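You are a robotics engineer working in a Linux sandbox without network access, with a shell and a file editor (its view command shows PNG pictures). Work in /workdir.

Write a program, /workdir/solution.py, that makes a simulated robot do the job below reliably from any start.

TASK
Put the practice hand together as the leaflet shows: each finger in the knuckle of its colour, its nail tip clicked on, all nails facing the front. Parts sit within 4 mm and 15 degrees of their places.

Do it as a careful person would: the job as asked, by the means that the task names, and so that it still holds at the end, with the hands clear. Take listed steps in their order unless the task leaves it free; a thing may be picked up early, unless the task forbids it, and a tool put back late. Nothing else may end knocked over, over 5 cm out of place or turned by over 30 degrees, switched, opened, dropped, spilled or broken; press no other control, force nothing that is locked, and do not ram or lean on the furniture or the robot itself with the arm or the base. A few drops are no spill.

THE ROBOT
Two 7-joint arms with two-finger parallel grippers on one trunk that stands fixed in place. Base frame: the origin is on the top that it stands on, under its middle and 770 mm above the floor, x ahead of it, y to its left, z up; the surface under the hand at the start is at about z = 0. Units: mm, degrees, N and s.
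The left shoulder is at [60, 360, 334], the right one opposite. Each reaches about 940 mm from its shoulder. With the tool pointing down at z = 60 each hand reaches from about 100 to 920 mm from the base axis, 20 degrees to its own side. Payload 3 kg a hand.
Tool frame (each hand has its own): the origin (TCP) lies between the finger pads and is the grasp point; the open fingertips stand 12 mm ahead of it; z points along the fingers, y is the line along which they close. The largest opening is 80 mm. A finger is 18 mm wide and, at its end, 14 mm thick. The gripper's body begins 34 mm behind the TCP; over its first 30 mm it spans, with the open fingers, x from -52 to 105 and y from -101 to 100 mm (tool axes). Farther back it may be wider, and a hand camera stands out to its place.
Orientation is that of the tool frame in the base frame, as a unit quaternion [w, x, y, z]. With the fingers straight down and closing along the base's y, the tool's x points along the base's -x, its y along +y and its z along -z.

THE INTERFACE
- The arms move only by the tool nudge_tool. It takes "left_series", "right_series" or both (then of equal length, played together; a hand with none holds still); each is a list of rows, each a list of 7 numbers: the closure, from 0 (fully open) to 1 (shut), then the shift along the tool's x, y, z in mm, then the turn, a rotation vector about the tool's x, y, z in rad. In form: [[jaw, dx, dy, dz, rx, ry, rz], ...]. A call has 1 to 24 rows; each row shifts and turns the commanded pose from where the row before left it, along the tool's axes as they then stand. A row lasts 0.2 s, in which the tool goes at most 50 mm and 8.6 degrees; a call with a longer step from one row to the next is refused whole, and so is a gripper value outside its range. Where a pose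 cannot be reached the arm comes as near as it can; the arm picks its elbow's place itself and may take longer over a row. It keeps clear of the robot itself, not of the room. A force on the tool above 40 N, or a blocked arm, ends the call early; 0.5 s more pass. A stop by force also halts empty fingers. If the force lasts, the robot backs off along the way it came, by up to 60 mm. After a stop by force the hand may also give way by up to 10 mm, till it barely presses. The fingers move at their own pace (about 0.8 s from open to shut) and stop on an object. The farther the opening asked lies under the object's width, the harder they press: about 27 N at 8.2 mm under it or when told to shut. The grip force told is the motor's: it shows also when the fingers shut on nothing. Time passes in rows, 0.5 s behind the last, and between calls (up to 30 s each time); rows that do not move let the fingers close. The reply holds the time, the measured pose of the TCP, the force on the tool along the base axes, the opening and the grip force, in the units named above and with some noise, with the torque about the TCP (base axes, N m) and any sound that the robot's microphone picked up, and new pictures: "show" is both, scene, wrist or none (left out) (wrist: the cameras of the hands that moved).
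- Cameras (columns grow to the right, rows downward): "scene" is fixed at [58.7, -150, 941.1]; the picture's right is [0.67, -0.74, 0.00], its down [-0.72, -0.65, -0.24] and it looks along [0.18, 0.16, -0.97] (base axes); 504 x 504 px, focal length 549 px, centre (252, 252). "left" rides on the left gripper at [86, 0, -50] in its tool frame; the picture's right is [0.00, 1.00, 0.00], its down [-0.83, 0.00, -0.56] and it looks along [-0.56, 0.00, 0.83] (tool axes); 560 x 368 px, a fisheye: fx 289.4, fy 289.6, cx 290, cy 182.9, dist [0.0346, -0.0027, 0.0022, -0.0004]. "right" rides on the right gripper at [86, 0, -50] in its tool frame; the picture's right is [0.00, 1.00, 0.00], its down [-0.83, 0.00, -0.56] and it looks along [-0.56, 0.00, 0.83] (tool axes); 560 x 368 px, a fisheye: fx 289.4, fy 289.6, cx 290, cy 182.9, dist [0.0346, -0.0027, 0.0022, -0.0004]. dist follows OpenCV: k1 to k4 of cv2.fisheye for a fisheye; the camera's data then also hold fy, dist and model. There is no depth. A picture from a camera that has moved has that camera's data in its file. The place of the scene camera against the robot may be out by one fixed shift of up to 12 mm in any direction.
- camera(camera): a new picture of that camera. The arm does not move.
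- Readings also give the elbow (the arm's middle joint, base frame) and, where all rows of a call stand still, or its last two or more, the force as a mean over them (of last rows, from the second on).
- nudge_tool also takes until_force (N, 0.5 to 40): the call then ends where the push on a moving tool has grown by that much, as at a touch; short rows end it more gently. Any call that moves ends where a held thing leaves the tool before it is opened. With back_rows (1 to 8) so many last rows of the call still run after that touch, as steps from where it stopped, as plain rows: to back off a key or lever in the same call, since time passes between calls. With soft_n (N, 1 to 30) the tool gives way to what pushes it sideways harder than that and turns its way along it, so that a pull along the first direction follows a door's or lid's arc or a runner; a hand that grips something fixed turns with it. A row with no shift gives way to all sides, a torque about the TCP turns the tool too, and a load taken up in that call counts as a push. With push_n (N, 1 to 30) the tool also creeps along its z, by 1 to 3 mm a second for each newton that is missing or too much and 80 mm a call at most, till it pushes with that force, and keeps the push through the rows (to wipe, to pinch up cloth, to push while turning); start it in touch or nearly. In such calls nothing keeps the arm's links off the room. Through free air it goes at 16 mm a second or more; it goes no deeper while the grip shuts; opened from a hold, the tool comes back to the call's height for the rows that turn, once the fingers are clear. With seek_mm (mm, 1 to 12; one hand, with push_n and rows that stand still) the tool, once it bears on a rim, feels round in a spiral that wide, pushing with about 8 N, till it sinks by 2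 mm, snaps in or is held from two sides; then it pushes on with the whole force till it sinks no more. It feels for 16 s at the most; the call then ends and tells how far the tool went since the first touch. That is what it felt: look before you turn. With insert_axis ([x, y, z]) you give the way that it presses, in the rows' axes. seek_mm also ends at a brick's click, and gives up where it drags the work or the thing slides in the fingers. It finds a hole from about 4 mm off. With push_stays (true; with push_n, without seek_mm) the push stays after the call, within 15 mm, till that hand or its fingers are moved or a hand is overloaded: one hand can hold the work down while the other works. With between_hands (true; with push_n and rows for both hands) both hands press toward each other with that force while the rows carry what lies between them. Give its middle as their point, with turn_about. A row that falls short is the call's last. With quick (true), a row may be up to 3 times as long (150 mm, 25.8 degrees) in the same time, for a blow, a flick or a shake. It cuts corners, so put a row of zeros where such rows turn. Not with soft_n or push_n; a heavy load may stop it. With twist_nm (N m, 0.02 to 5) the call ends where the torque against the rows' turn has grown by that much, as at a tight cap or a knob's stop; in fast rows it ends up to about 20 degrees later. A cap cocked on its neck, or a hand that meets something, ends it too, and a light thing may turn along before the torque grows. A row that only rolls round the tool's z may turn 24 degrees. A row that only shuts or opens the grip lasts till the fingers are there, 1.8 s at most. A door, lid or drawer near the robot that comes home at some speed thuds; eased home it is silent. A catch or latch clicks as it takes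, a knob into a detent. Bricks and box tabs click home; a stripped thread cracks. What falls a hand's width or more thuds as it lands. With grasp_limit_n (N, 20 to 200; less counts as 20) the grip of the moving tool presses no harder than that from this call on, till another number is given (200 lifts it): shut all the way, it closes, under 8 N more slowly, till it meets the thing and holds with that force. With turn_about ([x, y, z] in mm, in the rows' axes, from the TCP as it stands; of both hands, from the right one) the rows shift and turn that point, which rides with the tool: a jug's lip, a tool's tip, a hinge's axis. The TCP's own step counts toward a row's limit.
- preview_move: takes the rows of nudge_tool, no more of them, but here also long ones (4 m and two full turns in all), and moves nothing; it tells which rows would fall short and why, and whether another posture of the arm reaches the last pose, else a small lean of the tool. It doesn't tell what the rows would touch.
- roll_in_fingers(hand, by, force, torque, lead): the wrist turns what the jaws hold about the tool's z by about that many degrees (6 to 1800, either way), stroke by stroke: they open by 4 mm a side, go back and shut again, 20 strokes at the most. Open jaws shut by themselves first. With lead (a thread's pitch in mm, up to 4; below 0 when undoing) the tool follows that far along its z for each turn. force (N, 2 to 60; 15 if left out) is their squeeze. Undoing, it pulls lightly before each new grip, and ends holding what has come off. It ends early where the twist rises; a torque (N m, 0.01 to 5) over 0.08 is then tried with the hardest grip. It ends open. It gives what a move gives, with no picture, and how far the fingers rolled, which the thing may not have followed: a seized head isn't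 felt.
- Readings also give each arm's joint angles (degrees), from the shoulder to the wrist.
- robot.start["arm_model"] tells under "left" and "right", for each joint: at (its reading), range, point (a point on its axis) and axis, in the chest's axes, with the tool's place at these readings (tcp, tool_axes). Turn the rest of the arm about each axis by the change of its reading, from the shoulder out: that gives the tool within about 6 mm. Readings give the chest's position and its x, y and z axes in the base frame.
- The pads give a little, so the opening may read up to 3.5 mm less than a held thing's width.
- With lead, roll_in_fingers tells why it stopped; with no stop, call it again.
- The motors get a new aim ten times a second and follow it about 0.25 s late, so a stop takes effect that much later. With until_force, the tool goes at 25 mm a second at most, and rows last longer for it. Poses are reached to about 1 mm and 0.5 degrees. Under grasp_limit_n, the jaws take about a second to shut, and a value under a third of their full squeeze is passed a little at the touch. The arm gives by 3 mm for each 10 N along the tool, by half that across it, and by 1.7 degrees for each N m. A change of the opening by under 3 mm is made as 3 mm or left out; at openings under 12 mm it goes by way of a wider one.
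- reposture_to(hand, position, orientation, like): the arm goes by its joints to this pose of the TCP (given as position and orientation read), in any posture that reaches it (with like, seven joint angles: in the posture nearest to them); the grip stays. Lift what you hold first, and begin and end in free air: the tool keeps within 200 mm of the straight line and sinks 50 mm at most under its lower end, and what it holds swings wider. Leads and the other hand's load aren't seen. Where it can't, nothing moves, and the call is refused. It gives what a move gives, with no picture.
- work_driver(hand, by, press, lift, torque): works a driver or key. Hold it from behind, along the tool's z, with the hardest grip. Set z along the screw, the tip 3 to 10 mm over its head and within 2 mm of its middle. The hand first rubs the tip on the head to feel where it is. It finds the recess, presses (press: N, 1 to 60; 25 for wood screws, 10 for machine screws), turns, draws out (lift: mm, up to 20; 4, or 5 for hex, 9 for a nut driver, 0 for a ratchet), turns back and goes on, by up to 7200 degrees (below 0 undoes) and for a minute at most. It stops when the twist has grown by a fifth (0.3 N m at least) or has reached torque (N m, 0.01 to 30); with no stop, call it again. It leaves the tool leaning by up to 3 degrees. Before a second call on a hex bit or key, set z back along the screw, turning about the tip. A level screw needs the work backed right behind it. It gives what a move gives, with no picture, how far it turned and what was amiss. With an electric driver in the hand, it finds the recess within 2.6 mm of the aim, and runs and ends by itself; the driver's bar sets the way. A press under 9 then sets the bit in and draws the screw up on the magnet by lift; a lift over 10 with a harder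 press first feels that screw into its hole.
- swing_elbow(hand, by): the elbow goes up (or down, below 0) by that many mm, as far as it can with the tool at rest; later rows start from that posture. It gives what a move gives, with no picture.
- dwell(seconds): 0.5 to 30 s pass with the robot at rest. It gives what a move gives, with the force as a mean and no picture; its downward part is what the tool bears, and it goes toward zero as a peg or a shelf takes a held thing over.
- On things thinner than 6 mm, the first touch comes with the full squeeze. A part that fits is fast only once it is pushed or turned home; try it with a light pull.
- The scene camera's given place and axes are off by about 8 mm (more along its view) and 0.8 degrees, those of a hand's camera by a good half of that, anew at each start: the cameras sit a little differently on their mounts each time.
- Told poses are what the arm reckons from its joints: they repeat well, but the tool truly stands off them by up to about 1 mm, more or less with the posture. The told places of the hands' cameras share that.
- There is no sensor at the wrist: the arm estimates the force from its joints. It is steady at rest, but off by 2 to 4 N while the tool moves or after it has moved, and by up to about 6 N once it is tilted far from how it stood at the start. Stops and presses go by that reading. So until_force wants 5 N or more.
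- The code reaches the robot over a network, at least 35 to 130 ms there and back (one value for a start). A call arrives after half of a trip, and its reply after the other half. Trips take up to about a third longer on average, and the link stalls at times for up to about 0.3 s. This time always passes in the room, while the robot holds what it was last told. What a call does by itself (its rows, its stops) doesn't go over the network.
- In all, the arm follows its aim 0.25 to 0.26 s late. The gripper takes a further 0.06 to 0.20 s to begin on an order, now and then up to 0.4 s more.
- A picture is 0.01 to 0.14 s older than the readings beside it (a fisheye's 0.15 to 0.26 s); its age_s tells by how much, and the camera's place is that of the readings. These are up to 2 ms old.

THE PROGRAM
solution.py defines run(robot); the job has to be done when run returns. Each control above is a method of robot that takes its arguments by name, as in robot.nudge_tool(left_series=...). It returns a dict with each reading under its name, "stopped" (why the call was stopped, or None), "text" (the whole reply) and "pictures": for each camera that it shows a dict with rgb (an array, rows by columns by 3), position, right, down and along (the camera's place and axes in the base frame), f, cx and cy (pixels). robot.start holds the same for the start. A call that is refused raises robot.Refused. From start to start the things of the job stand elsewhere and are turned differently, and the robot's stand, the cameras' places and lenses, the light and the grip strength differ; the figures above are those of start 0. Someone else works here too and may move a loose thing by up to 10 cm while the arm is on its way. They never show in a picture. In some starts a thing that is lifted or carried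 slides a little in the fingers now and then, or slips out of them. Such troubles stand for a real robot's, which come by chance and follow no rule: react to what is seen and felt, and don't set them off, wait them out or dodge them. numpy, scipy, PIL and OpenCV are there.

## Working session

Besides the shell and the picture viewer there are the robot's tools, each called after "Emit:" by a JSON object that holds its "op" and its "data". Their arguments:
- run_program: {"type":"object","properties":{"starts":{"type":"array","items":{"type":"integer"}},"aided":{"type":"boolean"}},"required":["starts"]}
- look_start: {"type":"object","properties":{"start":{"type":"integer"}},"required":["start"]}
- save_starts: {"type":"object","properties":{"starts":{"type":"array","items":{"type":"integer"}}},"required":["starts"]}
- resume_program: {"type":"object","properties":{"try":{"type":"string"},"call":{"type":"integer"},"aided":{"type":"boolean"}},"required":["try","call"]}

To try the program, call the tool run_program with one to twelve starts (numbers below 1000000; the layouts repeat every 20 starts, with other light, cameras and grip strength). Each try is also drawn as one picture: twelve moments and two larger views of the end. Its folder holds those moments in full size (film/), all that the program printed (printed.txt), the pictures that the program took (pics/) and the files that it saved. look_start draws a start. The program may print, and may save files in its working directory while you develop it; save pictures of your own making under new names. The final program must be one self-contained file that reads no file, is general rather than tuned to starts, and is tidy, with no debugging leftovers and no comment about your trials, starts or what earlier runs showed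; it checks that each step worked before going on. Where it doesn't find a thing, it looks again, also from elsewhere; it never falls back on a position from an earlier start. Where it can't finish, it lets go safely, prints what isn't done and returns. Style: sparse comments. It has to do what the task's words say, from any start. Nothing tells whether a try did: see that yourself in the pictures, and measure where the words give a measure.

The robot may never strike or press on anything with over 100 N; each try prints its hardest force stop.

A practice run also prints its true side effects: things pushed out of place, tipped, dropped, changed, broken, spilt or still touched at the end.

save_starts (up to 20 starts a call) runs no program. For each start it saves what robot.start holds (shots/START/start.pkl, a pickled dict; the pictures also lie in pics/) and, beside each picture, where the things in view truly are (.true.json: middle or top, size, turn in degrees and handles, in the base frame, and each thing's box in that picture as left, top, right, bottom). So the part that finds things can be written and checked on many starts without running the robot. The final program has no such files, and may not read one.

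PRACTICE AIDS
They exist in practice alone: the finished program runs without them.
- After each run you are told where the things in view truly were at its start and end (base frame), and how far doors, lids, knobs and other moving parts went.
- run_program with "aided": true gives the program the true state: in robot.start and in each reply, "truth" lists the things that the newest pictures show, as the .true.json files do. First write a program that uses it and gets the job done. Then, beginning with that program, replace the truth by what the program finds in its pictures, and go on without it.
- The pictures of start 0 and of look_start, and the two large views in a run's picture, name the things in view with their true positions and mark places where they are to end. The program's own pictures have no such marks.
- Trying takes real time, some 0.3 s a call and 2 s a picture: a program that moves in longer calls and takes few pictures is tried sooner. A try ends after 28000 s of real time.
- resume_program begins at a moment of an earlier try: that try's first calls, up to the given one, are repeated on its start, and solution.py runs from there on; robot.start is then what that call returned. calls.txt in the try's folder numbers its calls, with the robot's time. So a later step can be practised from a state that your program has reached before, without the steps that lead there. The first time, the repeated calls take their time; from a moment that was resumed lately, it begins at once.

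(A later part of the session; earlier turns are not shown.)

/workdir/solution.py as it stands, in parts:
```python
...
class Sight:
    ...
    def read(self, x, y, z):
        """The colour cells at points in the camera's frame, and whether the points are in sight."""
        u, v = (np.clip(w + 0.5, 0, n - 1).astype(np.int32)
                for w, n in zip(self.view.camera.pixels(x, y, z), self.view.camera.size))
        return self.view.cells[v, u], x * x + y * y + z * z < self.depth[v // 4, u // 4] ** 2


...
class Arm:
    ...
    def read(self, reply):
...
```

```bash
cd /workdir; sh dev/build.sh dev/dbg.py; python3 -c "import ast;ast.parse(open('solution.py').read())"; cat src/a_math.py src/b_shapes.py src/c_vision.py
```

```text
import copy
import functools
import itertools
from collections import namedtuple

import cv2
import numpy as np
from scipy.linalg import block_diag
from scipy.spatial import ConvexHull, cKDTree
from scipy.spatial.transform import Rotation

X, Y, Z = np.eye(3)


def unit(v):
    v = np.asarray(v, float)
    return v / np.linalg.norm(v, axis=-1, keepdims=True)


def norm(v):
    return float(np.linalg.norm(v))


def rotation(vector):
    return cv2.Rodrigues(np.asarray(vector, float))[0]


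def turns(axis, angles):
    k = np.cross(np.eye(3), axis)
    return np.eye(3) + np.sin(angles)[:, None, None] * k + (1 - np.cos(angles))[:, None, None] * (k @ k)


class Pose:
    """A rigid transform; `a @ b` chains two, `a(points)` moves points."""

    def __init__(self, p=(0, 0, 0), R=np.eye(3)):
        self.p, self.R = np.array(p, float), np.array(R, float)

    def __matmul__(self, other):
        return Pose(self.R @ other.p + self.p, self.R @ other.R)

    def __call__(self, points):
        return np.asarray(points, float) @ self.R.T + self.p

    @property
    def inv(self):
        return Pose(-self.R.T @ self.p, self.R.T)

    @property
    def rotvec(self):
        return Rotation.from_matrix(self.R).as_rotvec()

    @property
    def angle(self):
        return np.degrees(np.arccos(np.clip((np.trace(self.R) - 1) / 2, -1, 1)))

    def nudged(self, step):
        return self @ Pose(step[:3], rotation(step[3:]))

    def step_to(self, other):
        d = self.inv @ other
        return np.r_[d.p, d.rotvec]


def shift(x=0, y=0, z=0):
    return Pose((x, y, z))


def turn(axis, degrees):
    return Pose(R=rotation(np.radians(degrees) * axis))


def spin_to(pose, model):
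    """The degrees that a pose has to spin about its own z to be as near to the model as it can."""
    R = pose.R.T @ model.R
    return np.degrees(np.arctan2(R[1, 0] - R[0, 1], R[0, 0] + R[1, 1]))


def tilt(a, b):
    """The degrees between the z axes of two poses."""
    return np.degrees(np.arccos(np.clip(a.R[:, 2] @ b.R[:, 2], -1, 1)))


def spun_like(pose, model):
    return pose @ turn(Z, spin_to(pose, model))


# Shapes. A part's z runs from its foot to its top and its nail faces -y.

WOOD, SKIN, WHITE, DARK, RED, YELLOW, GREEN, BLUE, PURPLE, OTHER = range(10)
Digit = namedtuple("Digit", "name colour radius length tip_radius knuckle_radius x z fan")
DIGITS = [
    Digit("middle", GREEN, 9.2, 57.0, 8.75, 10.35, -11.0, 131.0, 0),
    Digit("ring", BLUE, 8.8, 51.0, 8.35, 9.95, 14.0, 128.0, 6),
    Digit("index", YELLOW, 9.0, 47.0, 8.6, 10.2, -35.8, 127.0, -8),
    Digit("little", PURPLE, 8.2, 35.0, 7.8, 9.4, 38.0, 119.0, 14),
    Digit("thumb", RED, 10.1, 25.0, 9.5, 11.3, -63.6, 90.0, -33),
]
ROOT_PEG, TOP_PEG, TIP_BODY, HAND_BASE = 13.9, 8.1, 27.3, 14.0
PINS = np.array([(-55, 29.5, 12), (0, 29.5, 12), (55, 29.5, 12), (-28.2, -35.5, 12), (28.2, -35.5, 12)])
SIDES = unit([v for v in itertools.product(range(-3, 4), repeat=3) if max(map(abs, v)) == 3])


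def box(x, y, z):
    return np.array(list(itertools.product(x, y, z)), float)


def lathe(profile, sides=24):
    a = np.arange(sides) * 2 * np.pi / sides
    grow = 2 / (1 + np.cos(np.pi / sides))
    return np.array([(grow * r * np.cos(b), grow * r * np.sin(b), z) for z, r in profile for b in a])


def end_face(label, z, place=Pose()):
    return Piece(label, place(box((-99, 99), (-99, 99), (z - 0.01, z + 0.01))))


def bounding_sphere(points):
    centre = (points.max(0) + points.min(0)) / 2
    return centre, np.linalg.norm(points - centre, axis=1).max()


def keyed(radius, heights):
    """A prism with a flat at the back: the shape of pegs and sockets."""
    return np.array([(radius * np.cos(a), radius * np.sin(a), z)
                     for a in np.radians(range(150, 391, 40)) for z in heights])


class Piece:
    """A convex solid of one material. Marks are solids that paint the surface within them."""

    def __init__(self, label, corners, marks=(), exact=True, faceted=False):
        self.hull = ConvexHull(corners)
        self.label, self.marks, self.exact, self.faceted = label, marks, exact, faceted
        self.corners = self.hull.points[self.hull.vertices]
        planes = self.hull.equations
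        self.planes = planes[np.unique(planes.round(4), axis=0, return_index=True)[1]].astype(np.float32)
        self.centre, self.radius = bounding_sphere(self.corners)

    def gap(self, points):
        return (points.astype(np.float32) @ self.planes[:, :3].T + self.planes[:, 3]).max(1)

    def paint(self, points):
        """For each point the number of the mark on it, 0 for none."""
        found = np.zeros(len(points), int)
        for number, mark in enumerate(self.marks, 1):
            found[mark.gap(points) < 0] = number
        return found

    def patch(self, points):
        """For each point the number of the facet or mark that it lies on."""
        return (points @ self.planes[:, :3].T + self.planes[:, 3]).argmax(1) if self.faceted else self.paint(points)

    def hit(self, origin, rays):
        """The distance along each ray to the piece, inf for a miss."""
        distance = np.full(len(rays), np.inf)
        c = self.centre - origin
        near = np.flatnonzero(c @ c - (rays @ c) ** 2 < self.radius ** 2)
        inside = -(self.planes[:, :3] @ origin + self.planes[:, 3]).astype(np.float32)
        if len(near) and (inside < 0).any():
            inverse = self.planes[:, :3] / (inside[:, None] + 1e-9) @ rays[near].astype(np.float32).T
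            enter, leave = inverse[inside < 0].min(0), inverse[inside >= 0].max(0)
            ok = (enter > 0) & (enter > leave)
            distance[near[ok]] = 1 / enter[ok]
        return distance

    def sample(self, spacing):
        """Points spread evenly over the surface, with their normals and labels."""
        tri = self.hull.points[self.hull.simplices]
        area = np.linalg.norm(np.cross(tri[:, 1] - tri[:, 0], tri[:, 2] - tri[:, 0]), axis=1) / 2
        k = np.arange(int(area.sum() / spacing ** 2)) + 0.5
        face = np.searchsorted(np.cumsum(area), k * spacing ** 2)
        u, v = np.sqrt(k * 0.7548777 % 1), k * 0.5698403 % 1
        points = np.einsum("nk,nkj->nj", np.c_[1 - u, u * v, u - u * v], tri[face])
        labels = np.array([piece.label for piece in (self, *self.marks)])
        return points, self.hull.equations[face, :3], labels[self.paint(points)]


class Shape:
    def __init__(self, pieces, spacing):
        self.pieces, self.spacing = pieces, spacing
        self.corners = np.vstack([p.corners for p in pieces])
        self.centre, self.radius = bounding_sphere(self.corners)
        points, normals, labels = map(np.concatenate, zip(*(p.sample(spacing) for p in pieces)))
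        order = cKDTree(points, leafsize=1).indices  # so that every n-th point is an even sample, too
        outside = order[self.gap(points + 0.1 * normals)[order] > 0]
        self.points, self.normals, self.labels = points[outside], normals[outside], labels[outside]
        self.probes = np.vstack([self.points] + [p.corners[::1 + len(p.corners) // 40] for p in pieces])

    def gap(self, points):
        return np.min([p.gap(points) for p in self.pieces], axis=0)

    def tree(self):
        return cKDTree(self.probes)

    def shown(self):
        """The area that each surface point shows from each of the SIDES."""
        areas = []
        for side in SIDES:
            eye = self.centre + (150 + 2 * self.radius) * side
            rays, distance = unit(self.points - eye), np.linalg.norm(self.points - eye, axis=1)
            seen = np.min([p.hit(eye, rays) for p in self.pieces], axis=0) > distance - 0.5
            areas.append(seen * np.maximum(0, -(rays * self.normals).sum(1)) * self.spacing ** 2)
        return np.array(areas, np.float32)


class Thing:
    def __init__(self, name, shape, pose=None):
        self.name, self.shape, self.pose = name, shape, pose

    def at(self, pose):
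        other = copy.copy(self)
        other.pose = pose
        return other

    def portion(self, first, end):
        return Thing(self.name, Shape(self.shape.pieces[first:end], 4), self.pose)

    @property
    def centre(self):
        return self.pose(self.shape.centre)

    @property
    def lowest(self):
        return self.pose(self.shape.corners)[:, 2].min()

    def gap(self, other, limit=40.0):
        """The free distance to another thing, as far as it is under the limit."""
        if norm(self.centre - other.centre) > self.shape.radius + other.shape.radius + limit:
            return limit
        for a, b in ((self, other), (other, self)):
            points = (a.pose.inv @ b.pose)(b.shape.probes)
            low, high = a.shape.corners.min(0) - limit, a.shape.corners.max(0) + limit
            points = points[((points > low) & (points < high)).all(1)]
            if len(points):
                limit = min(limit, float(a.shape.gap(points).min()))
        return limit


class Part(Thing):
    """A finger or a nail tip."""

    def __init__(self, digit, is_tip):
        shape = tip_shape(digit) if is_tip else finger_shape(digit)
        super().__init__(digit.name + (" nail tip" if is_tip else " finger"), shape)
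        self.digit, self.is_tip = digit, is_tip
        self.radius = digit.tip_radius if is_tip else digit.radius
        self.length = TIP_BODY if is_tip else digit.length
        self.deep_hold, self.top_hold = 17 if is_tip else digit.length - 6, max(24.5, self.length - 4)
        self.travel = TOP_PEG if is_tip else ROOT_PEG
        self.seat = knuckle(digit) @ shift(z=digit.length if is_tip else 0)
        self.seated = False

    @property
    def standing(self):
        return self.pose.R[2, 2] > 0.7


def knuckle(digit):
    return shift(digit.x, 0, digit.z) @ turn(Y, digit.fan)


def finger_shape(digit):
    r, length = digit.radius, digit.length
    body = lathe([(0, r - 1), (1, r + 0.2), (0.55 * length, r + 0.4), (length - 1.1, r - 0.4), (length, r - 1.5)])
    return Shape([
        Piece(SKIN, body),
        Piece(digit.colour, lathe([(1.4, r + 0.32), (5.3, r + 0.32)])),
        Piece(WHITE, keyed(4.45, (length, length + TOP_PEG)), faceted=True),
        Piece(WHITE, keyed(5.8, (-ROOT_PEG, 0)), faceted=True),
    ], 2.5)


def tip_shape(digit):
    r, k = digit.tip_radius, digit.tip_radius / 8.5
    sections = [(9, 3.7, 0.7, -0.1), (11, 6.85, 0.9, 2), (18, 7.6, 0.9, 3.1), (26, 7.4, 0.9, 3),
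                (33, 5.55, 0.8, 1.4), (36.3, 2.85, 0.5, 0.7), (38.2, 0.8, 0.1, 0.2)]
    nail = [(half * k * s, -r - ridge + (ridge + edge * k) * s * s, z)
            for z, half, ridge, edge in sections for s in np.linspace(-1, 1, 7)]
    body = lathe([(0, r + 0.15), (14, r + 0.26), (22, r - 0.47 * k), (TIP_BODY, r - 3.3 * k)])
    hole = Piece(DARK, keyed(4.7, (-1, 0.1)))
    return Shape([Piece(SKIN, body, [hole, end_face(SKIN, TIP_BODY)]), Piece(digit.colour, nail)], 2.5)


def hand_shape():
    def palm(rings):
        return Piece(SKIN, np.vstack([lathe([(z, 1)]) * (a, b, 1) for z, a, b in rings]), exact=False)

    foot = np.vstack([box((-74.7, 74.7), (-54.7, 54.7), (1.2, 12.8)), box((-73.5, 73.5), (-53.5, 53.5), (0, HAND_BASE))])
    pieces = [Piece(DARK, foot),
              palm([(HAND_BASE, 31, 20), (36, 30, 18)]),
              palm([(36, 30, 18), (62, 44, 17), (88, 47, 15), (98, 44, 13)])]
    for digit in DIGITS:
        place, r = knuckle(digit), digit.knuckle_radius
        hole = Piece(DARK, place(keyed(5.92, (-0.1, 1))))
        pieces.append(Piece(SKIN, place(lathe([(-32, r), (-8, r)])), exact=False))
        pieces.append(Piece(SKIN, place(lathe([(-8, r), (0, r)])), [end_face(SKIN, 0, place), hole]))
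        pieces.append(Piece(digit.colour, place(lathe([(-4.75, r + 0.18), (-0.85, r + 0.18)]))))
    return Shape(pieces, 4)


def plate_shape(height):
    return Shape([Piece(DARK, box((-85, 85), (-65, 65), (0, height)), [end_face(DARK, height)])], 8)


def pins_shape():
    return Shape([Piece(DARK, pin + lathe([(0, 4.3), (5, 4.3)], 8)) for pin in PINS], 3)


def leaflet_shape():
    side = [(0, 0), (134, 265), (193, 0)]
    dark_print = Piece(DARK, box((42, 182), (0, 60), (13, 108)))
    return Shape([Piece(OTHER, [(x, y, z) for x in (-210, 210) for y, z in side], [dark_print])], 15)


@functools.lru_cache(None)
def gripper_shape(opening):
    half = opening / 2
    pieces = [Piece(OTHER, np.vstack([box((-x, x), (-y, y), (z,)) for x, y, z in
                                    ((14, 98, -33), (25, 103, -70), (32, 103, -112))])),
              Piece(OTHER, box((-53, -25), (-19, 19), (-86, -44)))]
    camera = [(73, -59), (90, -46), (112, -74), (93, -90), (25, -102), (25, -85)]
    pieces.append(Piece(OTHER, [(x, y, z) for x, z in camera for y in (-15, 15)]))
    for s in (-1, 1):
        pieces.append(Piece(OTHER, box((-9.5, 9.5), (s * half, s * (half + 14.5)), (-8.5, 11.5))))
        pieces.append(Piece(OTHER, np.vstack([box((-10, 10), (s * (half + 8), s * (half + 16)), (-7,)),
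                                            box((-12, 12), (s * (half + 13), s * (half + 29)), (-34, -24))])))
    return Shape(pieces, 8)



# Pictures, and fitting shapes to their edges.

OPPONENT = np.array([[0.5, 0.5, 0.5], [1.8, -1.8, 0], [0.8, 0.8, -1.6]], np.float32)
Outline = namedtuple("Outline", "pixels normals points")

# Colours as pinkness, warmth and lightness against the table's wood: label, mean, spread.
TONES = [
    (WOOD, (0.03, 0.09, -0.25), (0.05, 0.09, 0.22)), (WOOD, (-0.02, 0, 0), (0.04, 0.08, 0.12)),
    (WOOD, (0.08, -0.05, -0.05), (0.035, 0.08, 0.16)),
    (WOOD, (0.06, -0.22, 0.12), (0.04, 0.1, 0.13)), (SKIN, (0.21, -0.14, -0.44), (0.05, 0.12, 0.28)),
    (SKIN, (0.17, -0.22, -0.08), (0.04, 0.07, 0.15)), (SKIN, (0.15, -0.37, 0.22), (0.04, 0.08, 0.13)),
    (WHITE, (0.15, -0.53, 0.08), (0.04, 0.07, 0.2)), (WHITE, (0.13, -0.64, 0.44), (0.04, 0.08, 0.15)),
    (DARK, (0.2, -0.54, -1.2), (0.08, 0.22, 0.35)), (DARK, (0.17, -0.77, -0.64), (0.05, 0.1, 0.18)),
    (RED, (1.4, 0.85, -1.2), (0.45, 0.3, 0.4)), (RED, (0.6, 0.2, -0.65), (0.2, 0.24, 0.45)),
    (YELLOW, (-1.1, 1, -0.6), (0.3, 0.3, 0.3)), (YELLOW, (-0.4, 0.2, -0.35), (0.2, 0.24, 0.35)),
    (GREEN, (-1, -0.4, -1), (0.5, 0.25, 0.35)), (GREEN, (-0.3, -0.35, -0.5), (0.2, 0.15, 0.4)),
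    (BLUE, (0.85, -1.6, -1.1), (0.22, 0.45, 0.35)), (BLUE, (0.52, -0.85, -0.6), (0.14, 0.2, 0.45)),
    (BLUE, (0.62, -0.55, -0.95), (0.15, 0.22, 0.3)), (PURPLE, (1.6, -0.8, -1), (0.5, 0.18, 0.35)),
    (PURPLE, (0.75, -0.52, -0.6), (0.22, 0.14, 0.45)),
]
TONE_LOW, TONE_STEP, TONE_CELLS = np.array([-1.2, -1.8, -1.8]), np.array([0.02, 0.04, 0.1]), (140, 72, 26)


@functools.lru_cache(None)
def chances():
    """For each label, how likely a pixel in each cell of colour belongs to it."""
    cells = (TONE_LOW + TONE_STEP * np.indices(TONE_CELLS).reshape(3, -1).T).astype(np.float32)
    table = np.zeros((OTHER + 1, len(cells)), np.float32)
    for label, mean, spread in TONES:
        table[label] += (1 + (((cells - mean) / spread) ** 2).sum(1) / 8) ** -5.5 / np.prod(spread)
    table /= table.sum(0)
    table[OTHER] = 1 - table[WOOD]
    table[SKIN] += 0.7 * table[WHITE]
    return table


def picture_axes(picture):
    return Rotation.from_matrix(np.array([picture["right"], picture["down"], picture["along"]]).T).as_matrix()


class Camera:
    """A wrist camera; its pose is its place on the gripper."""

    def __init__(self, picture, tool):
        self.pose = self.told = tool.inv @ Pose(picture["position"], picture_axes(picture))
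        self.size = np.array(picture["rgb"].shape[1::-1])
        self.focal = np.array([picture["f"], picture["fy"]], np.float32)
        self.centre = np.array([picture["cx"], picture["cy"]], np.float32)
        self.lens = np.array([*picture["dist"][::-1], 1], np.float32)
        self.wood = []

    def bent(self, angle):
        return angle * np.polyval(self.lens, angle * angle)

    def pixels(self, x, y, z):
        r = np.sqrt(x * x + y * y) + 1e-6
        scale = self.bent(np.minimum(np.arctan2(r, z), 1.6)) / r
        return x * scale * self.focal[0] + self.centre[0], y * scale * self.focal[1] + self.centre[1]

    def cells(self, rgb):
        """The colour cell of each pixel."""
        r, g, b = np.log(cv2.GaussianBlur(rgb.astype(np.float32), (0, 0), 0.6) + 12).transpose(2, 0, 1)
        tones = np.stack([r + b - 2 * g, r - b, (r + g + b) / 3], -1)
        some = tones[::4, ::4].reshape(-1, 3)
        wood = some[(some[:, 1] > 0.35) & (some[:, 0] < 0)]
        usual = np.median(wood if len(wood) > len(some) / 10 else some, axis=0)
        if len(wood) > len(some) / 4:
            self.wood.append(usual[:2].copy())
        if self.wood:
            usual[:2] = np.median(self.wood, axis=0)
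        index = np.rint((tones - usual - TONE_LOW) / TONE_STEP).astype(int)
        return np.ravel_multi_index(index.transpose(2, 0, 1), TONE_CELLS, mode="clip").astype(np.int32)

    def rays(self, pixels):
        flat, angles = (pixels - self.centre) / self.focal, np.linspace(0, 1.6, 400)
        r = np.linalg.norm(flat, axis=1) + 1e-9
        angle = np.interp(r, self.bent(angles), angles)
        return np.c_[flat * (np.sin(angle) / r)[:, None], np.cos(angle)]


class View:
    """A picture; its pose is that of the tool which took it."""

    def __init__(self, picture, arm):
        self.camera, self.rgb = arm.camera, picture["rgb"]
        self.cells = self.camera.cells(self.rgb)
        self.pose = self.told = Pose(arm.pose.p, picture_axes(picture) @ arm.camera.told.R.T)
        self.carried = arm.tools(self.pose)
        self.contrast = self.rgb.astype(np.float32) @ OPPONENT.T

    @property
    def eye(self):
        return self.pose @ self.camera.pose

    def project(self, points):
        return np.stack(self.camera.pixels(*self.eye.inv(points).T), -1)

    def rays(self, pixels):
        return self.camera.rays(pixels) @ self.eye.R.T

    def cast(self, pieces, pixels):
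        """For each pixel the nearest of the placed pieces (-1 for none), the mark on it and its distance."""
        eye, rays = self.eye.p, self.rays(pixels)
        first, mark, depth = np.full(len(rays), -1), np.zeros(len(rays), int), np.full(len(rays), 5000.0)
        for i, (piece, pose) in enumerate(pieces):
            origin, local = (eye - pose.p) @ pose.R, rays @ pose.R
            distance = piece.hit(origin, local)
            nearer = np.flatnonzero(distance < depth)
            first[nearer], depth[nearer] = i, distance[nearer]
            mark[nearer] = piece.patch(origin + local[nearer] * distance[nearer, None])
        return first, mark, depth

    def in_the_way(self, thing, others):
        """The pieces of other things that may hide some of a thing."""
        eye = self.eye.p
        axis, distance = unit(thing.centre - eye), norm(thing.centre - eye)
        found = []
        for other in [*others, *(t for t in self.carried if t.name != thing.name)]:
            for piece in other.shape.pieces:
                offset = other.pose(piece.centre) - eye
                along = offset @ axis
                reach = piece.radius + 1.3 * thing.shape.radius * max(0, along + piece.radius) / distance
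                if along - piece.radius < distance + thing.shape.radius and norm(offset - along * axis) < reach:
                    found.append((piece, other.pose))
        return found

    def outline(self, thing, others):
        """The edges that a thing should show: their pixels, their normals and their points on the thing."""
        pieces = [(piece, thing.pose) for piece in thing.shape.pieces]
        exact = np.array([piece.exact for piece, _ in pieces])
        corners = self.project(thing.pose(np.vstack([piece.corners for piece, _ in pieces if piece.exact])))
        low, high = np.maximum(corners.min(0) - 4, 6), np.minimum(corners.max(0) + 4, self.camera.size - 6)
        if (high - low < 8).any():
            return None
        pieces += self.in_the_way(thing, others)
        exact = np.r_[exact, np.zeros(len(pieces) + 1 - len(exact), bool)]

        def regions(pixels):
            first, mark, depth = self.cast(pieces, pixels)
            return np.where(exact[first], 1 + 16 * first + mark, 0), depth - 1.5 * ~exact[first]

        step = np.clip(np.sqrt(np.prod(high - low)) / 70, 1.2, 3)
        grid = np.stack(np.meshgrid(*(np.arange(a, b, step) for a, b in zip(low, high))), -1)
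        region = regions(grid.reshape(-1, 2))[0].reshape(grid.shape[:2])
        across, down = region[:, 1:] != region[:, :-1], region[1:] != region[:-1]
        a, b = np.r_[grid[:, :-1][across], grid[:-1][down]], np.r_[grid[:, 1:][across], grid[1:][down]]
        if len(a) < 10:
            return None
        region_a = np.r_[region[:, :-1][across], region[:-1][down]]
        for _ in range(4):
            middle = (a + b) / 2
            same = (regions(middle)[0] == region_a)[:, None]
            a, b = np.where(same, middle, a), np.where(same, b, middle)
        sides, depths = (found.reshape(2, -1) for found in regions(np.r_[a, b]))
        pixels = (a + b) / 2
        keys = np.c_[pixels, 100 * np.sort(sides.T)]
        spacing, near = cKDTree(keys).query(keys, 5)
        local = pixels[near] - pixels[near].mean(1, keepdims=True)
        spread, axes = np.linalg.eigh(local.transpose(0, 2, 1) @ local)
        keep = (spread[:, 0] < 0.03 * spread[:, 1]) & (spacing[:, -1] < 4 * step)
        keep &= np.choose(depths.argmin(0), sides) > 0
        points = self.eye.p + self.rays(pixels) * depths.min(0)[:, None]
        return Outline(pixels[keep], axes[keep, :, 0], thing.pose.inv(points[keep])) if keep.any() else None

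    def slopes(self, pixels, normals, reach):
        """The contrast across each edge at half-pixel steps within reach."""
        steps = np.arange(-reach - 1, reach + 1.1, 0.5)
        line = pixels[:, None] + normals[:, None] * steps[:, None]
        along = (normals[:, ::-1] * (1, -1))[:, None]
        profile = sum(cv2.remap(self.contrast, (line + k * along).astype(np.float32), None, cv2.INTER_CUBIC)
                      for k in (-1, 0, 1)) / 3
        return np.linalg.norm(profile[:, 4:] - profile[:, :-4], axis=-1)

    def edges(self, pixels, normals, reach):
        """How far along each normal the picture has its edge, and how much that edge counts."""
        slopes = self.slopes(pixels, normals, reach)
        peak = slopes[:, 1:-1].argmax(1) + 1
        before, top, after = np.take_along_axis(slopes, peak[:, None] + (-1, 0, 1), 1).T
        offset = (peak + 0.5 * (before - after) / np.minimum(before - 2 * top + after, -1e-6)) / 2 - reach
        weight = (top >= np.maximum(before, after)) * np.clip((top - 8) / 30, 0, 1)
        return np.where(weight > 0, offset, 0), weight


def leeway(shifts, degrees, frame=Pose()):
    """How firmly a guessed pose holds, given how far it may be off along and about the axes of a frame on it."""
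    spread = np.r_[np.broadcast_to(shifts, 3), np.radians(np.broadcast_to(degrees, 3))]
    change = np.kron(np.eye(2), frame.R.T)
    change[:3, 3:] = frame.R.T @ np.cross(frame.p, np.eye(3))
    return change.T @ np.diag(spread ** -2.0) @ change


def refine(free, views, others, reaches):
    """Fits poses to the edges in the views, searching as many pixels far as each of the reaches says.

    `free` maps things, cameras and views to their leeway. Returns the share of the edges that were met.
    """
    things = [item for item in free if isinstance(item, Thing)]
    anchors = [getattr(item, "told", item.pose) for item in free]
    firmness = block_diag(*free.values())
    met = 0.0
    for reach in reaches:
        rows, offsets, weights = [], [], []
        for view, thing in itertools.product(views, things):
            outline = view.outline(thing, [t for t in (*things, *others) if t is not thing])
            if outline is None:
                continue
            points = thing.pose(outline.points)
            slope = np.stack([((view.project(points + 0.2 * axis) - view.project(points - 0.2 * axis))
                               * outline.normals).sum(1) / 0.4 for axis in (X, Y, Z)], 1)
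            moved = {thing: (1, thing.pose), view.camera: (-1, view.eye), view: (-1, view.pose)}
            row = np.zeros((len(points), len(free), 6))
            for i, item in enumerate(free):
                if item in moved:
                    sign, frame = moved[item]
                    row[:, i] = sign * np.c_[slope @ frame.R, np.cross(points - frame.p, slope) @ frame.R]
            offset, weight = view.edges(outline.pixels, outline.normals, reach)
            rows.append(row.reshape(len(points), -1)), offsets.append(offset), weights.append(weight)
        if not rows:
            return 0.0
        rows, offsets, weights = map(np.concatenate, (rows, offsets, weights))
        pull = firmness @ np.concatenate([item.pose.step_to(anchor) for item, anchor in zip(free, anchors)])
        step = np.zeros(rows.shape[1])
        for scale in np.geomspace(reach, max(reach / 5, 0.6), 6):
            weighted = rows.T * (weights / 4 / (1 + ((offsets - rows @ step) / scale) ** 2) ** 2)
            step = np.linalg.solve(weighted @ rows + firmness, weighted @ offsets + pull)
        for item, change in zip(free, step.reshape(-1, 6)):
            item.pose = item.pose.nudged(change)
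        met = np.mean((weights > 0) * np.exp(-(offsets - rows @ step) ** 2))
    return met


def refine_best(guesses, free, views, others, reaches, merit=lambda: 0):
    """Refines from each guess, a dict of poses, and keeps the best result, by the edges met and its other merit."""
    before, results = {item: item.pose for item in free}, []
    for guess in guesses:
        for item, pose in {**before, **guess}.items():
            item.pose = pose
        met = refine(free, views, others, reaches)
        results.append((met + merit(), met, {item: item.pose for item in free}))
    _, met, poses = max(results, key=lambda result: result[0])
    for item, pose in poses.items():
        item.pose = pose
    return met


def read_turn(pegs, views, others, spins, doubt=0.0):
    """The spin of a finger's keyed pegs that fits best, as a pose. With doubt, a change needs that much more evidence."""
    given, found = pegs.pose, []
    for spin in spins:
        pegs.pose = given @ turn(Z, spin)
        met = refine({pegs: leeway((0.5, 0.5, 0.3), (0.1, 0.1, 15))}, views, others, (2, 2, 1.5))
        outlines = [(view, view.outline(pegs, others)) for view in views]
        slopes = np.concatenate([[0]] + [view.slopes(o.pixels, o.normals, 1)[:, 2] for view, o in outlines if o])
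        change = (given.inv @ pegs.pose).angle
        found.append((met + np.log(8 + slopes).mean() - doubt * ((change > 8) + change / 40), pegs.pose))
    return spun_like(given, max(found, key=lambda result: result[0])[1])
```

```bash
cd /workdir; cat src/c_zsearch.py src/d_arm.py
```

```text
# Searching the pictures for things, by the colours that their shapes would show.

Match = namedtuple("Match", "score shares thing")
REWARD = np.array([2, 2, 3, 2, 3, 3, 3, 3, 3, 2], np.float32)
TELLING = np.array([1, 2, 0.2, 1, 2, 2, 2, 2, 2, 1])
WORK_AREA = np.stack(np.meshgrid(np.arange(60, 660, 3.0), np.arange(-660, 661, 3.0)), -1)
OUTSKIRTS = (np.abs(WORK_AREA - (325, 0)) > (235, 480)).any(-1)


class Sight:
    """A view, less what known things, other than the one sought, hide in it."""

    def __init__(self, view, things, sought=None):
        self.view, self.eye = view, view.eye
        grid = np.stack(np.meshgrid(*(np.arange(1.5, n, 4) for n in view.camera.size)), -1)
        pieces = [(piece, t.pose) for t in (*things, *view.carried) if t.name != sought for piece in t.shape.pieces]
        self.depth = view.cast(pieces, grid.reshape(-1, 2))[2].reshape(grid.shape[:2]).astype(np.float32) + 2
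        self.depth[[0, -1]] = self.depth[:, [0, -1]] = 0

    def read(self, x, y, z):
        """The colour cells at points in the camera's frame, and whether the points are in sight."""
        u, v = (np.clip(w + 0.5, 0, n - 1).astype(np.int32)
                for w, n in zip(self.view.camera.pixels(x, y, z), self.view.camera.size))
        return self.view.cells[v, u], x * x + y * y + z * z < self.depth[v // 4, u // 4] ** 2


def coverage(shape, R, p, sights, stride=1):
    """For many poses and each label: the area that shows that colour, and the area that should."""
    points, labels = shape.points[::stride].T.astype(np.float32), shape.labels[::stride]
    hits, areas = np.zeros((2, len(p), len(labels)), np.float32)
    for sight in sights:
        eye = np.einsum("nji,nj->ni", R, sight.eye.p - p) - shape.centre
        turned = (sight.eye.R.T @ R).astype(np.float32).transpose(1, 0, 2)
        cells, seen = sight.read(*(turned @ points + sight.eye.inv(p).T.astype(np.float32)[..., None]))
        nearness = (300 / np.linalg.norm(eye, axis=1, keepdims=True).clip(shape.radius * 3)) ** 2
        area = shape.shown[(eye @ SIDES.T).argmax(1), ::stride] * seen * nearness.astype(np.float32)
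        hits, areas = hits + area * chances()[labels, cells], areas + area
    return [stride * a @ np.eye(OTHER + 1, dtype=np.float32)[labels] for a in (hits, areas)]


def agreement(shape, R, p, sights, stride=1):
    """For many poses: a score, and for each label the share of its area that shows that colour."""
    hits, areas = coverage(shape, R, p, sights, stride)
    score = hits @ REWARD - areas.sum(1)
    coloured = (hits[:, RED:OTHER].sum(1) + 1) / (areas[:, RED:OTHER].sum(1) + 1)
    return score - 0.7 * areas.sum(1) * np.maximum(0, 1 - coloured / 0.25), hits / (areas + 20)


def stacked(poses):
    return np.array([pose.R for pose in poses]), np.array([pose.p for pose in poses])


def colour_fit(part, sights):
    """How much of a part's skin and of its colour the pictures bear out, from 0 to 1."""
    return agreement(part.shape, *stacked([part.pose]), sights)[1][0, [SKIN, part.digit.colour]].mean()


def nail_spin(tip, sights):
    """The spin about its axis that would fit a tip best to the colours in the pictures."""
    poses = [tip.pose @ turn(Z, spin) for spin in range(0, 360, 12)]
    return 12 * agreement(tip.shape, *stacked(poses), sights)[0].argmax()


def polished(thing, R, p, sights, jitter):
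    """Improves each pose by trying small changes: shifts, turns about the vertical and about its own z."""
    shape, random, tries = thing.shape, np.random.default_rng(0), 24
    for scale in np.geomspace(1, 0.15, 10):
        change = random.normal(size=(len(p), tries, 5)) * jitter * scale
        change[:, 0] = 0
        change = change.reshape(-1, 5)
        centres = np.repeat(p + R @ shape.centre, tries, 0) + change[:, :3]
        R = turns(Z, np.radians(change[:, 3])) @ np.repeat(R, tries, 0) @ turns(Z, np.radians(change[:, 4]))
        p = centres - R @ shape.centre
        best = agreement(shape, R, p, sights, 2)[0].reshape(-1, tries).argmax(1) + np.arange(0, len(p), tries)
        R, p = R[best], p[best]
    return [Match(score, shares, thing.at(Pose(*pose)))
            for score, shares, *pose in zip(*agreement(shape, R, p, sights), p, R)]


def search(thing, groups, sights, jitter, keep):
    """Polishes the best pose from each of the most promising groups of poses; best first."""
    found = []
    for R, p in groups:
        scores, shares = agreement(thing.shape, R, p, sights, 5)
        best = scores.argmax()
        found.append((shares[best] @ TELLING, R[best], p[best]))
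    found = sorted(found, key=lambda f: -f[0])[:keep]
    if not found:
        return []
    matches = polished(thing, np.array([f[1] for f in found]), np.array([f[2] for f in found]), sights, jitter)
    return sorted(matches, key=lambda m: -m.score)


def spots(sights, labels, height, size):
    """Places at a height where a patch of that size has these labels in all pictures; the likeliest first."""
    points = np.c_[WORK_AREA.reshape(-1, 2), np.full(WORK_AREA.size // 2, height)]
    chance = chances()[labels].sum(0)
    total, count = np.zeros((2, len(points)))
    for sight in sights:
        cells, seen = sight.read(*sight.eye.inv(points).T.astype(np.float32))
        total, count = total + seen * chance[cells], count + seen
    mean = (total / (count + 0.3)).reshape(WORK_AREA.shape[:2])
    mean = cv2.GaussianBlur(mean, (0, 0), size / 12) - 0.5 * cv2.GaussianBlur(mean, (0, 0), size / 2.5)
    peaks = (mean == cv2.dilate(mean, np.ones((size // 3 | 1,) * 2))) & (mean > 0.25)
    return points[peaks.ravel()][np.argsort(OUTSKIRTS[peaks] - mean[peaks])]


def around(radius):
    return [shift()] + [turn(Z, a) @ shift(radius) @ turn(Z, -a) for a in range(0, 360, 60)]


def stances(part, in_block):
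    """The ways a part may stand, and lie, at the origin."""
    foot = 0 if part.is_tip or in_block else ROOT_PEG
    yaws, rolls = (range(0, 360, 30), (0, 60, 90, 120, 180, 240, 270, 300)) if part.is_tip else ([0], [0])
    standing = [spot @ shift(z=foot) @ turn(Z, yaw) for spot in around(3.5) for yaw in yaws]
    lying = [shift(z=part.radius + 0.3) @ turn(Z, heading) @ turn(Y, 90) @ turn(Z, roll) @ shift(z=-f * part.length)
             for heading in range(0, 360, 20) for roll in rolls for f in (0.3, 0.5, 0.7)]
    return stacked(standing), stacked(lying)


def assign(matches):
    """The poses of the best matches by name, at most one for a place."""
    def within(a, b):
        return a.shape.gap(a.pose.inv([b.centre]))[0] < 2

    taken = {}
    for _, _, thing in sorted(matches, key=lambda m: -m.score):
        if thing.name not in taken and not any(within(thing, t) or within(t, thing) for t in taken.values()):
            taken[thing.name] = thing
    return {name: thing.pose for name, thing in taken.items()}


def find_bases(things, views):
    sights = [Sight(view, []) for view in views]
    R, p = stacked([spot @ turn(Z, yaw) for spot in around(14) for yaw in range(0, 360, 12)])
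    groups = [(R, p + spot * (1, 1, 0)) for spot in spots(sights, [DARK, SKIN], 15, 100)[:7]]
    matches = [match for thing in things for match in search(thing, groups, sights, (6, 6, 0, 6, 0), 4)]
    return assign([match for match in matches if match.shares[DARK] > 0.55])


def find_leaflet(leaflet, views, others):
    """Tells the leaflet by the lower part of its print and the table before it."""
    sheet = [(x, y, z) for x in (-210, 210) for y, z in ((0, 0), (60, 119), (9, 0))]
    foot = Thing(leaflet.name, Shape([Piece(OTHER, sheet, leaflet.shape.pieces[0].marks),
                                      Piece(WOOD, box((-210, 210), (-40, 0), (0, 0.5)))], 15))
    groups = [stacked([shift(x, y) @ turn(Z, yaw) for x in range(340, 700, 15) for y in range(-320, 321, 25)])
              for yaw in range(-130, -49, 8)]
    matches = search(foot, groups, [Sight(view, others) for view in views], (12, 30, 0, 6, 0), 4)
    return assign([match for match in matches if min(match.shares[[DARK, OTHER]]) > 0.4])


def find_parts(parts, views, others, bases):
    """Looks for loose parts on the table and on the bases."""
    def gap(thing, points, height):
        return thing.shape.gap(thing.pose.inv(points * (1, 1, 0) + height * Z))

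    sights = [Sight(view, others) for view in views]
    places = []
    for base, height in [(None, 9), (None, 27)] + [(base, 9) for base in bases]:
        top = base.shape.pieces[0].corners[:, 2].max() if base else 0
        found = spots(sights, [SKIN, RED, YELLOW, GREEN, BLUE, PURPLE], top + height, 16)
        found = found[np.min([gap(thing, found, top + 6) for thing in others], axis=0) > 1]
        found = found[gap(base, found, 6) < 6] if base else found
        places += [(np.r_[spot[:2], top], int(top > HAND_BASE)) for spot in found[:20]]
    matches = []
    for part in parts:
        ways = [stances(part, False), stances(part, True)]
        groups = [(R, p + spot) for spot, in_block in places for R, p in ways[in_block]]
        matches += [match for match in search(part, groups, sights, (2.5, 2.5, 0.7, 10, 15), 9)
                    if match.shares[SKIN] > max(0.25, 0.6 - match.shares[part.digit.colour])
                    and match.shares[part.digit.colour] > 0.08
                    and all(base.shape.gap(base.pose.inv([match.thing.centre]))[0] > 3 for base in bases)]
    return assign(matches)

# Arms: kinematics and moves.

DOWN = turn(Y, 180)
JOINT_MARGIN = np.radians([8, 6, 8, 5, 10, 8, 10])
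LINK_RADII = np.array([98, 98, 98, 66, 66, 66, 66, 64, 64, 64, 64, 62, 55, 50, 56, 58, 55, 55, 62.0])
TRUNK_LINKS, FOREARM = 6, 12


class Trouble(Exception):
    """A step did not go as planned."""


class Chain:
    """The joints of one arm. Postures come in rows, many at a time."""

    def __init__(self, start, side):
        model = start["arm_model"][side]
        chest = Pose(start["chest position"], np.array(start["chest axes"]).T)
        self.zero, self.limits = np.radians(model["at"]), np.radians(model["range"])
        self.points, self.axes = chest(model["point"]), unit(model["axis"]) @ chest.R.T
        self.tool = chest @ Pose(model["tcp"], Rotation.from_matrix(np.array(model["tool_axes"]).T).as_matrix())
        self.shoulder = self.points[1]

    def forward(self, q):
        R, t = np.tile(np.eye(3), (len(q), 1, 1)), np.zeros((len(q), 3))
        points, axes = [], []
        for i in range(7):
            points.append(R @ self.points[i] + t)
            axes.append(R @ self.axes[i])
            R = R @ turns(self.axes[i], q[:, i] - self.zero[i])
            t = points[-1] - R @ self.points[i]
        return R @ self.tool.p + t, R @ self.tool.R, np.stack(points, 1), np.stack(axes, 1)

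    def pose(self, q):
        p, R, _, _ = self.forward(q[None])
        return Pose(p[0], R[0])

    def converge(self, pose, q, rounds, elbow=None):
        """Damped least squares from the postures q; tells which of them arrive."""
        q = q.copy()
        for _ in range(rounds):
            p, R, points, axes = self.forward(q)
            error = np.c_[(pose.p - p) / 300, Rotation.from_matrix(pose.R @ R.transpose(0, 2, 1)).as_rotvec()]
            J = np.concatenate([np.cross(axes, p[:, None] - points) / 300, axes], axis=2)
            arrived = np.linalg.norm(error, axis=1) < 2e-3
            if elbow is not None:
                pull = np.cross(axes, points[:, 3:4] - points) * (np.arange(7) < 3)[:, None]
                J, error = np.concatenate([J, pull / 2000], axis=2), np.c_[error, (elbow - points[:, 3]) / 2000]
            elif arrived.all():
                break
            step = np.linalg.solve(J @ J.transpose(0, 2, 1) + 2e-4 * np.eye(7), J @ error[..., None])[..., 0]
            q += step / np.maximum(1, np.abs(step).max(1, keepdims=True) / 0.4)
            q[:, :6] = np.clip(q[:, :6], self.limits[:6, 0], self.limits[:6, 1])
        return q, arrived

    def slack(self, q):
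        return (np.minimum(q - self.limits[:, 0], self.limits[:, 1] - q) - JOINT_MARGIN).min(-1)

    def postures(self, pose):
        """Postures that reach the pose, each with a measure of its awkwardness, best first."""
        reach = pose((0, 0, -207)) - self.shoulder
        side = unit(np.cross(Z, reach))
        up = unit(np.cross(reach, side))
        swing, twist = np.radians(list(itertools.product((0, -20, 20, -40, 40, -60, 60), (0, -100, 100)))).T
        elbow = self.shoulder + 0.4 * reach + 300 * (np.outer(np.cos(swing), up) + np.outer(np.sin(swing), side))
        q = np.tile([np.arctan2(reach[1], reach[0]) * self.axes[0, 2], -0.3, 0, 2.1, 0, 1.1, 0], (len(swing), 1))
        q[:, 4] = twist
        q, arrived = self.converge(pose, self.converge(pose, q, 22, elbow)[0], 8)
        middle = self.limits[6].mean()
        q[:, 6] = (q[:, 6] - middle + np.pi) % (2 * np.pi) - np.pi + middle
        cost = np.abs(swing) + 0.3 * np.abs(q[:, 2]) + 0.3 * np.abs(q[:, 4]) + 4 * np.maximum(0, 0.2 - self.slack(q))
        found = []
        for i in np.argsort(cost):
            if arrived[i] and self.slack(q[i]) > 0 and all(np.abs(q[i] - other).max() > 0.1 for _, other in found):
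                found.append((cost[i], q[i]))
        return found

    def follow(self, q, poses):
        """The postures that straight moves through the poses lead to, or None."""
        path, least = [], min(0, self.slack(q)) - 0.02
        for pose in poses:
            q, arrived = self.converge(pose, q.reshape(1, 7), 8)
            if not arrived[0] or self.slack(q[0]) < least:
                return None
            path.append(q[0])
        return path

    def spheres(self, q):
        """The middles of spheres, with LINK_RADII, that cover the links."""
        p, R, points, axes = (a[0] for a in self.forward(q[None]))
        shoulder, upper, elbow, wrist = points[1:5]
        along = axes[4] * np.sign(axes[4] @ (wrist - elbow))
        inward = axes[5] * -np.sign(shoulder[1])
        return np.array(
            [shoulder - h * Z for h in (294, 244, 199, 110)]
            + [shoulder + s * axes[1] for s in (-58, 58)]
            + [shoulder + f * (upper - shoulder) for f in (0.4, 0.75)]
            + [elbow + s * axes[3] for s in (-55, 55)]
            + [wrist - d * along + s * inward for d, s in ((370, 0), (270, 0), (180, 45), (90, 75), (0, 75), (0, 0))]
            + [p - d * R[:, 2] for d in (240, 190, 140)])


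def backed(pose, distance, way=-Z):
    return pose @ Pose(distance * way)


def between(a, b, step=25.0, degrees=8.0):
    """Poses along the straight move from a to b, ending with b."""
    d = a.step_to(b)
    n = int(np.ceil(max(1e-6, norm(d[:3]) / step, np.degrees(norm(d[3:])) / degrees)))
    return [a.nudged(d * k / n) for k in range(1, n + 1)]


class Arm:
    def __init__(self, robot, side):
        self.robot, self.side = robot, side
        self.chain = Chain(robot.start, side)
        self.load = self.hold = None
        self.read(robot.start)
        self.aim, self.jaw = self.pose, 1 - self.opening / 80
        self.camera = Camera(robot.start["pictures"][side], self.pose)

    def read(self, reply):
        w, x, y, z = reply[self.side + "_orientation"]
        self.pose = Pose(reply[self.side + "_position"], Rotation.from_quat([x, y, z, w]).as_matrix())
        self.q = np.radians(reply[self.side + "_joint angles"])
        self.opening = reply[self.side + "_opening"]
        self.force = np.array(reply[self.side + "_force"])
        self.stopped, self.text = reply["stopped"], reply["text"]
        if self.load and (self.opening < self.load.radius or "left the tool" in str(self.stopped)):
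            lost, self.load, self.aim = self.load, None, self.pose
            lost.pose = None
            raise Trouble(f"the {lost.name} slipped out")

    @property
    def overhang(self):
        return self.hold(self.load.shape.corners)[:, 2].max() if self.load else 0

    def gripper(self, pose=None, opening=None):
        return Thing("gripper", gripper_shape(round(self.opening if opening is None else opening)), pose or self.pose)

    def tools(self, pose):
        """The gripper and its load, at a pose."""
        return [self.gripper(pose)] + ([self.load.at(pose @ self.hold)] if self.load else [])

    def play(self, rows, **options):
        rows = [[float(np.clip(self.jaw, 0, 1)), *map(float, row)] for row in rows]
        try:
            self.read(self.robot.nudge_tool(**{self.side + "_series": rows}, **options))
        except self.robot.Refused as refusal:
            raise Trouble(f"the {self.side} arm cannot move so: {refusal}")

    def line(self, goal, step=45.0, settle=1, **options):
        """Moves straight to the goal; tells whether it got there without a stop."""
        poses = [self.aim] + between(self.aim, goal, step) + [goal] * settle
        for i in range(0, len(poses) - 1, 24):
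            leg = poses[i:i + 25]
            self.play([a.step_to(b) for a, b in zip(leg, leg[1:])], **options)
            if "lies on the row's line" in self.text:
                way = unit(goal.p - leg[0].p)
                self.aim = Pose(leg[0].p + way * (way @ (self.pose.p - leg[0].p)), goal.R)
                return False
            if self.stopped or "out of reach" in self.text:
                self.aim = self.pose
                return False
            self.aim = leg[-1]
        return True

    def go(self, goal, step=45.0, **options):
        if self.line(goal, step, **options):
            if norm(self.pose.p - goal.p) < 6:
                return
            self.aim = self.pose
        raise Trouble(f"the {self.side} arm was stopped: {self.stopped or 'out of reach'}")

    def line_up(self, goal, distances, point=np.zeros(3), way=-Z):
        """Nears the goal from one way, taking out the sideways miss of a point of the tool. Returns the aim."""
        aim = goal
        for distance in distances:
            self.go(backed(aim, distance, way), 5, settle=0, until_force=15)
            miss = point - (goal.inv @ self.pose)(point)
            aim = aim @ Pose((miss - way * (way @ miss)) / 2)
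            dbg('  step', self.pose.step_to(goal) * (1, 1, 1, 57, 57, 57), miss[:2])
        return aim

    def seek(self, axis):
        """Feels for the hole with a peg that bears on its rim."""
        self.play(np.zeros((2, 6)), push_n=9, seek_mm=2.5, insert_axis=axis.tolist())
        self.aim = self.pose

    def swing(self, q, goal):
        """Moves by the joints, in halves where the whole is refused; tells whether it ends in the posture q."""
        x, y, z, w = Rotation.from_matrix(goal.R).as_quat().tolist()
        dbg('  swing', np.degrees(q).round(), np.degrees(q - self.q).round())
        try:
            self.read(self.robot.reposture_to(hand=self.side, position=goal.p.tolist(), orientation=[w, x, y, z],
                                              like=np.degrees(q).tolist()))
        except self.robot.Refused as refusal:
            dbg('  !refused', np.degrees(q).round(), np.degrees(q - self.q).round())
            if np.abs(q - self.q).max() < 0.25:
                raise Trouble(f"the {self.side} arm cannot move so: {refusal}")
            half = (self.q + q) / 2
            return self.swing(half, self.chain.pose(half)) and self.swing(q, goal)
        self.aim = self.pose if self.stopped else goal
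        if self.stopped:
            raise Trouble(f"the {self.side} arm was stopped: {self.stopped}")
        dbg('  swung' if np.abs(q - self.q).max() < 0.35 else '  !wild', np.degrees(self.q - q).round())
        return np.abs(q - self.q).max() < 0.5

    def jaws(self, opening):
        self.jaw = 1 - opening / 80
        self.play(np.zeros((2, 6)))

    def look(self):
        self.play(np.zeros((1, 6)))
        if norm(self.pose.p - self.aim.p) > 1.5:
            self.aim = self.pose
        return View(self.robot.camera(camera=self.side)["pictures"][self.side], self)
```

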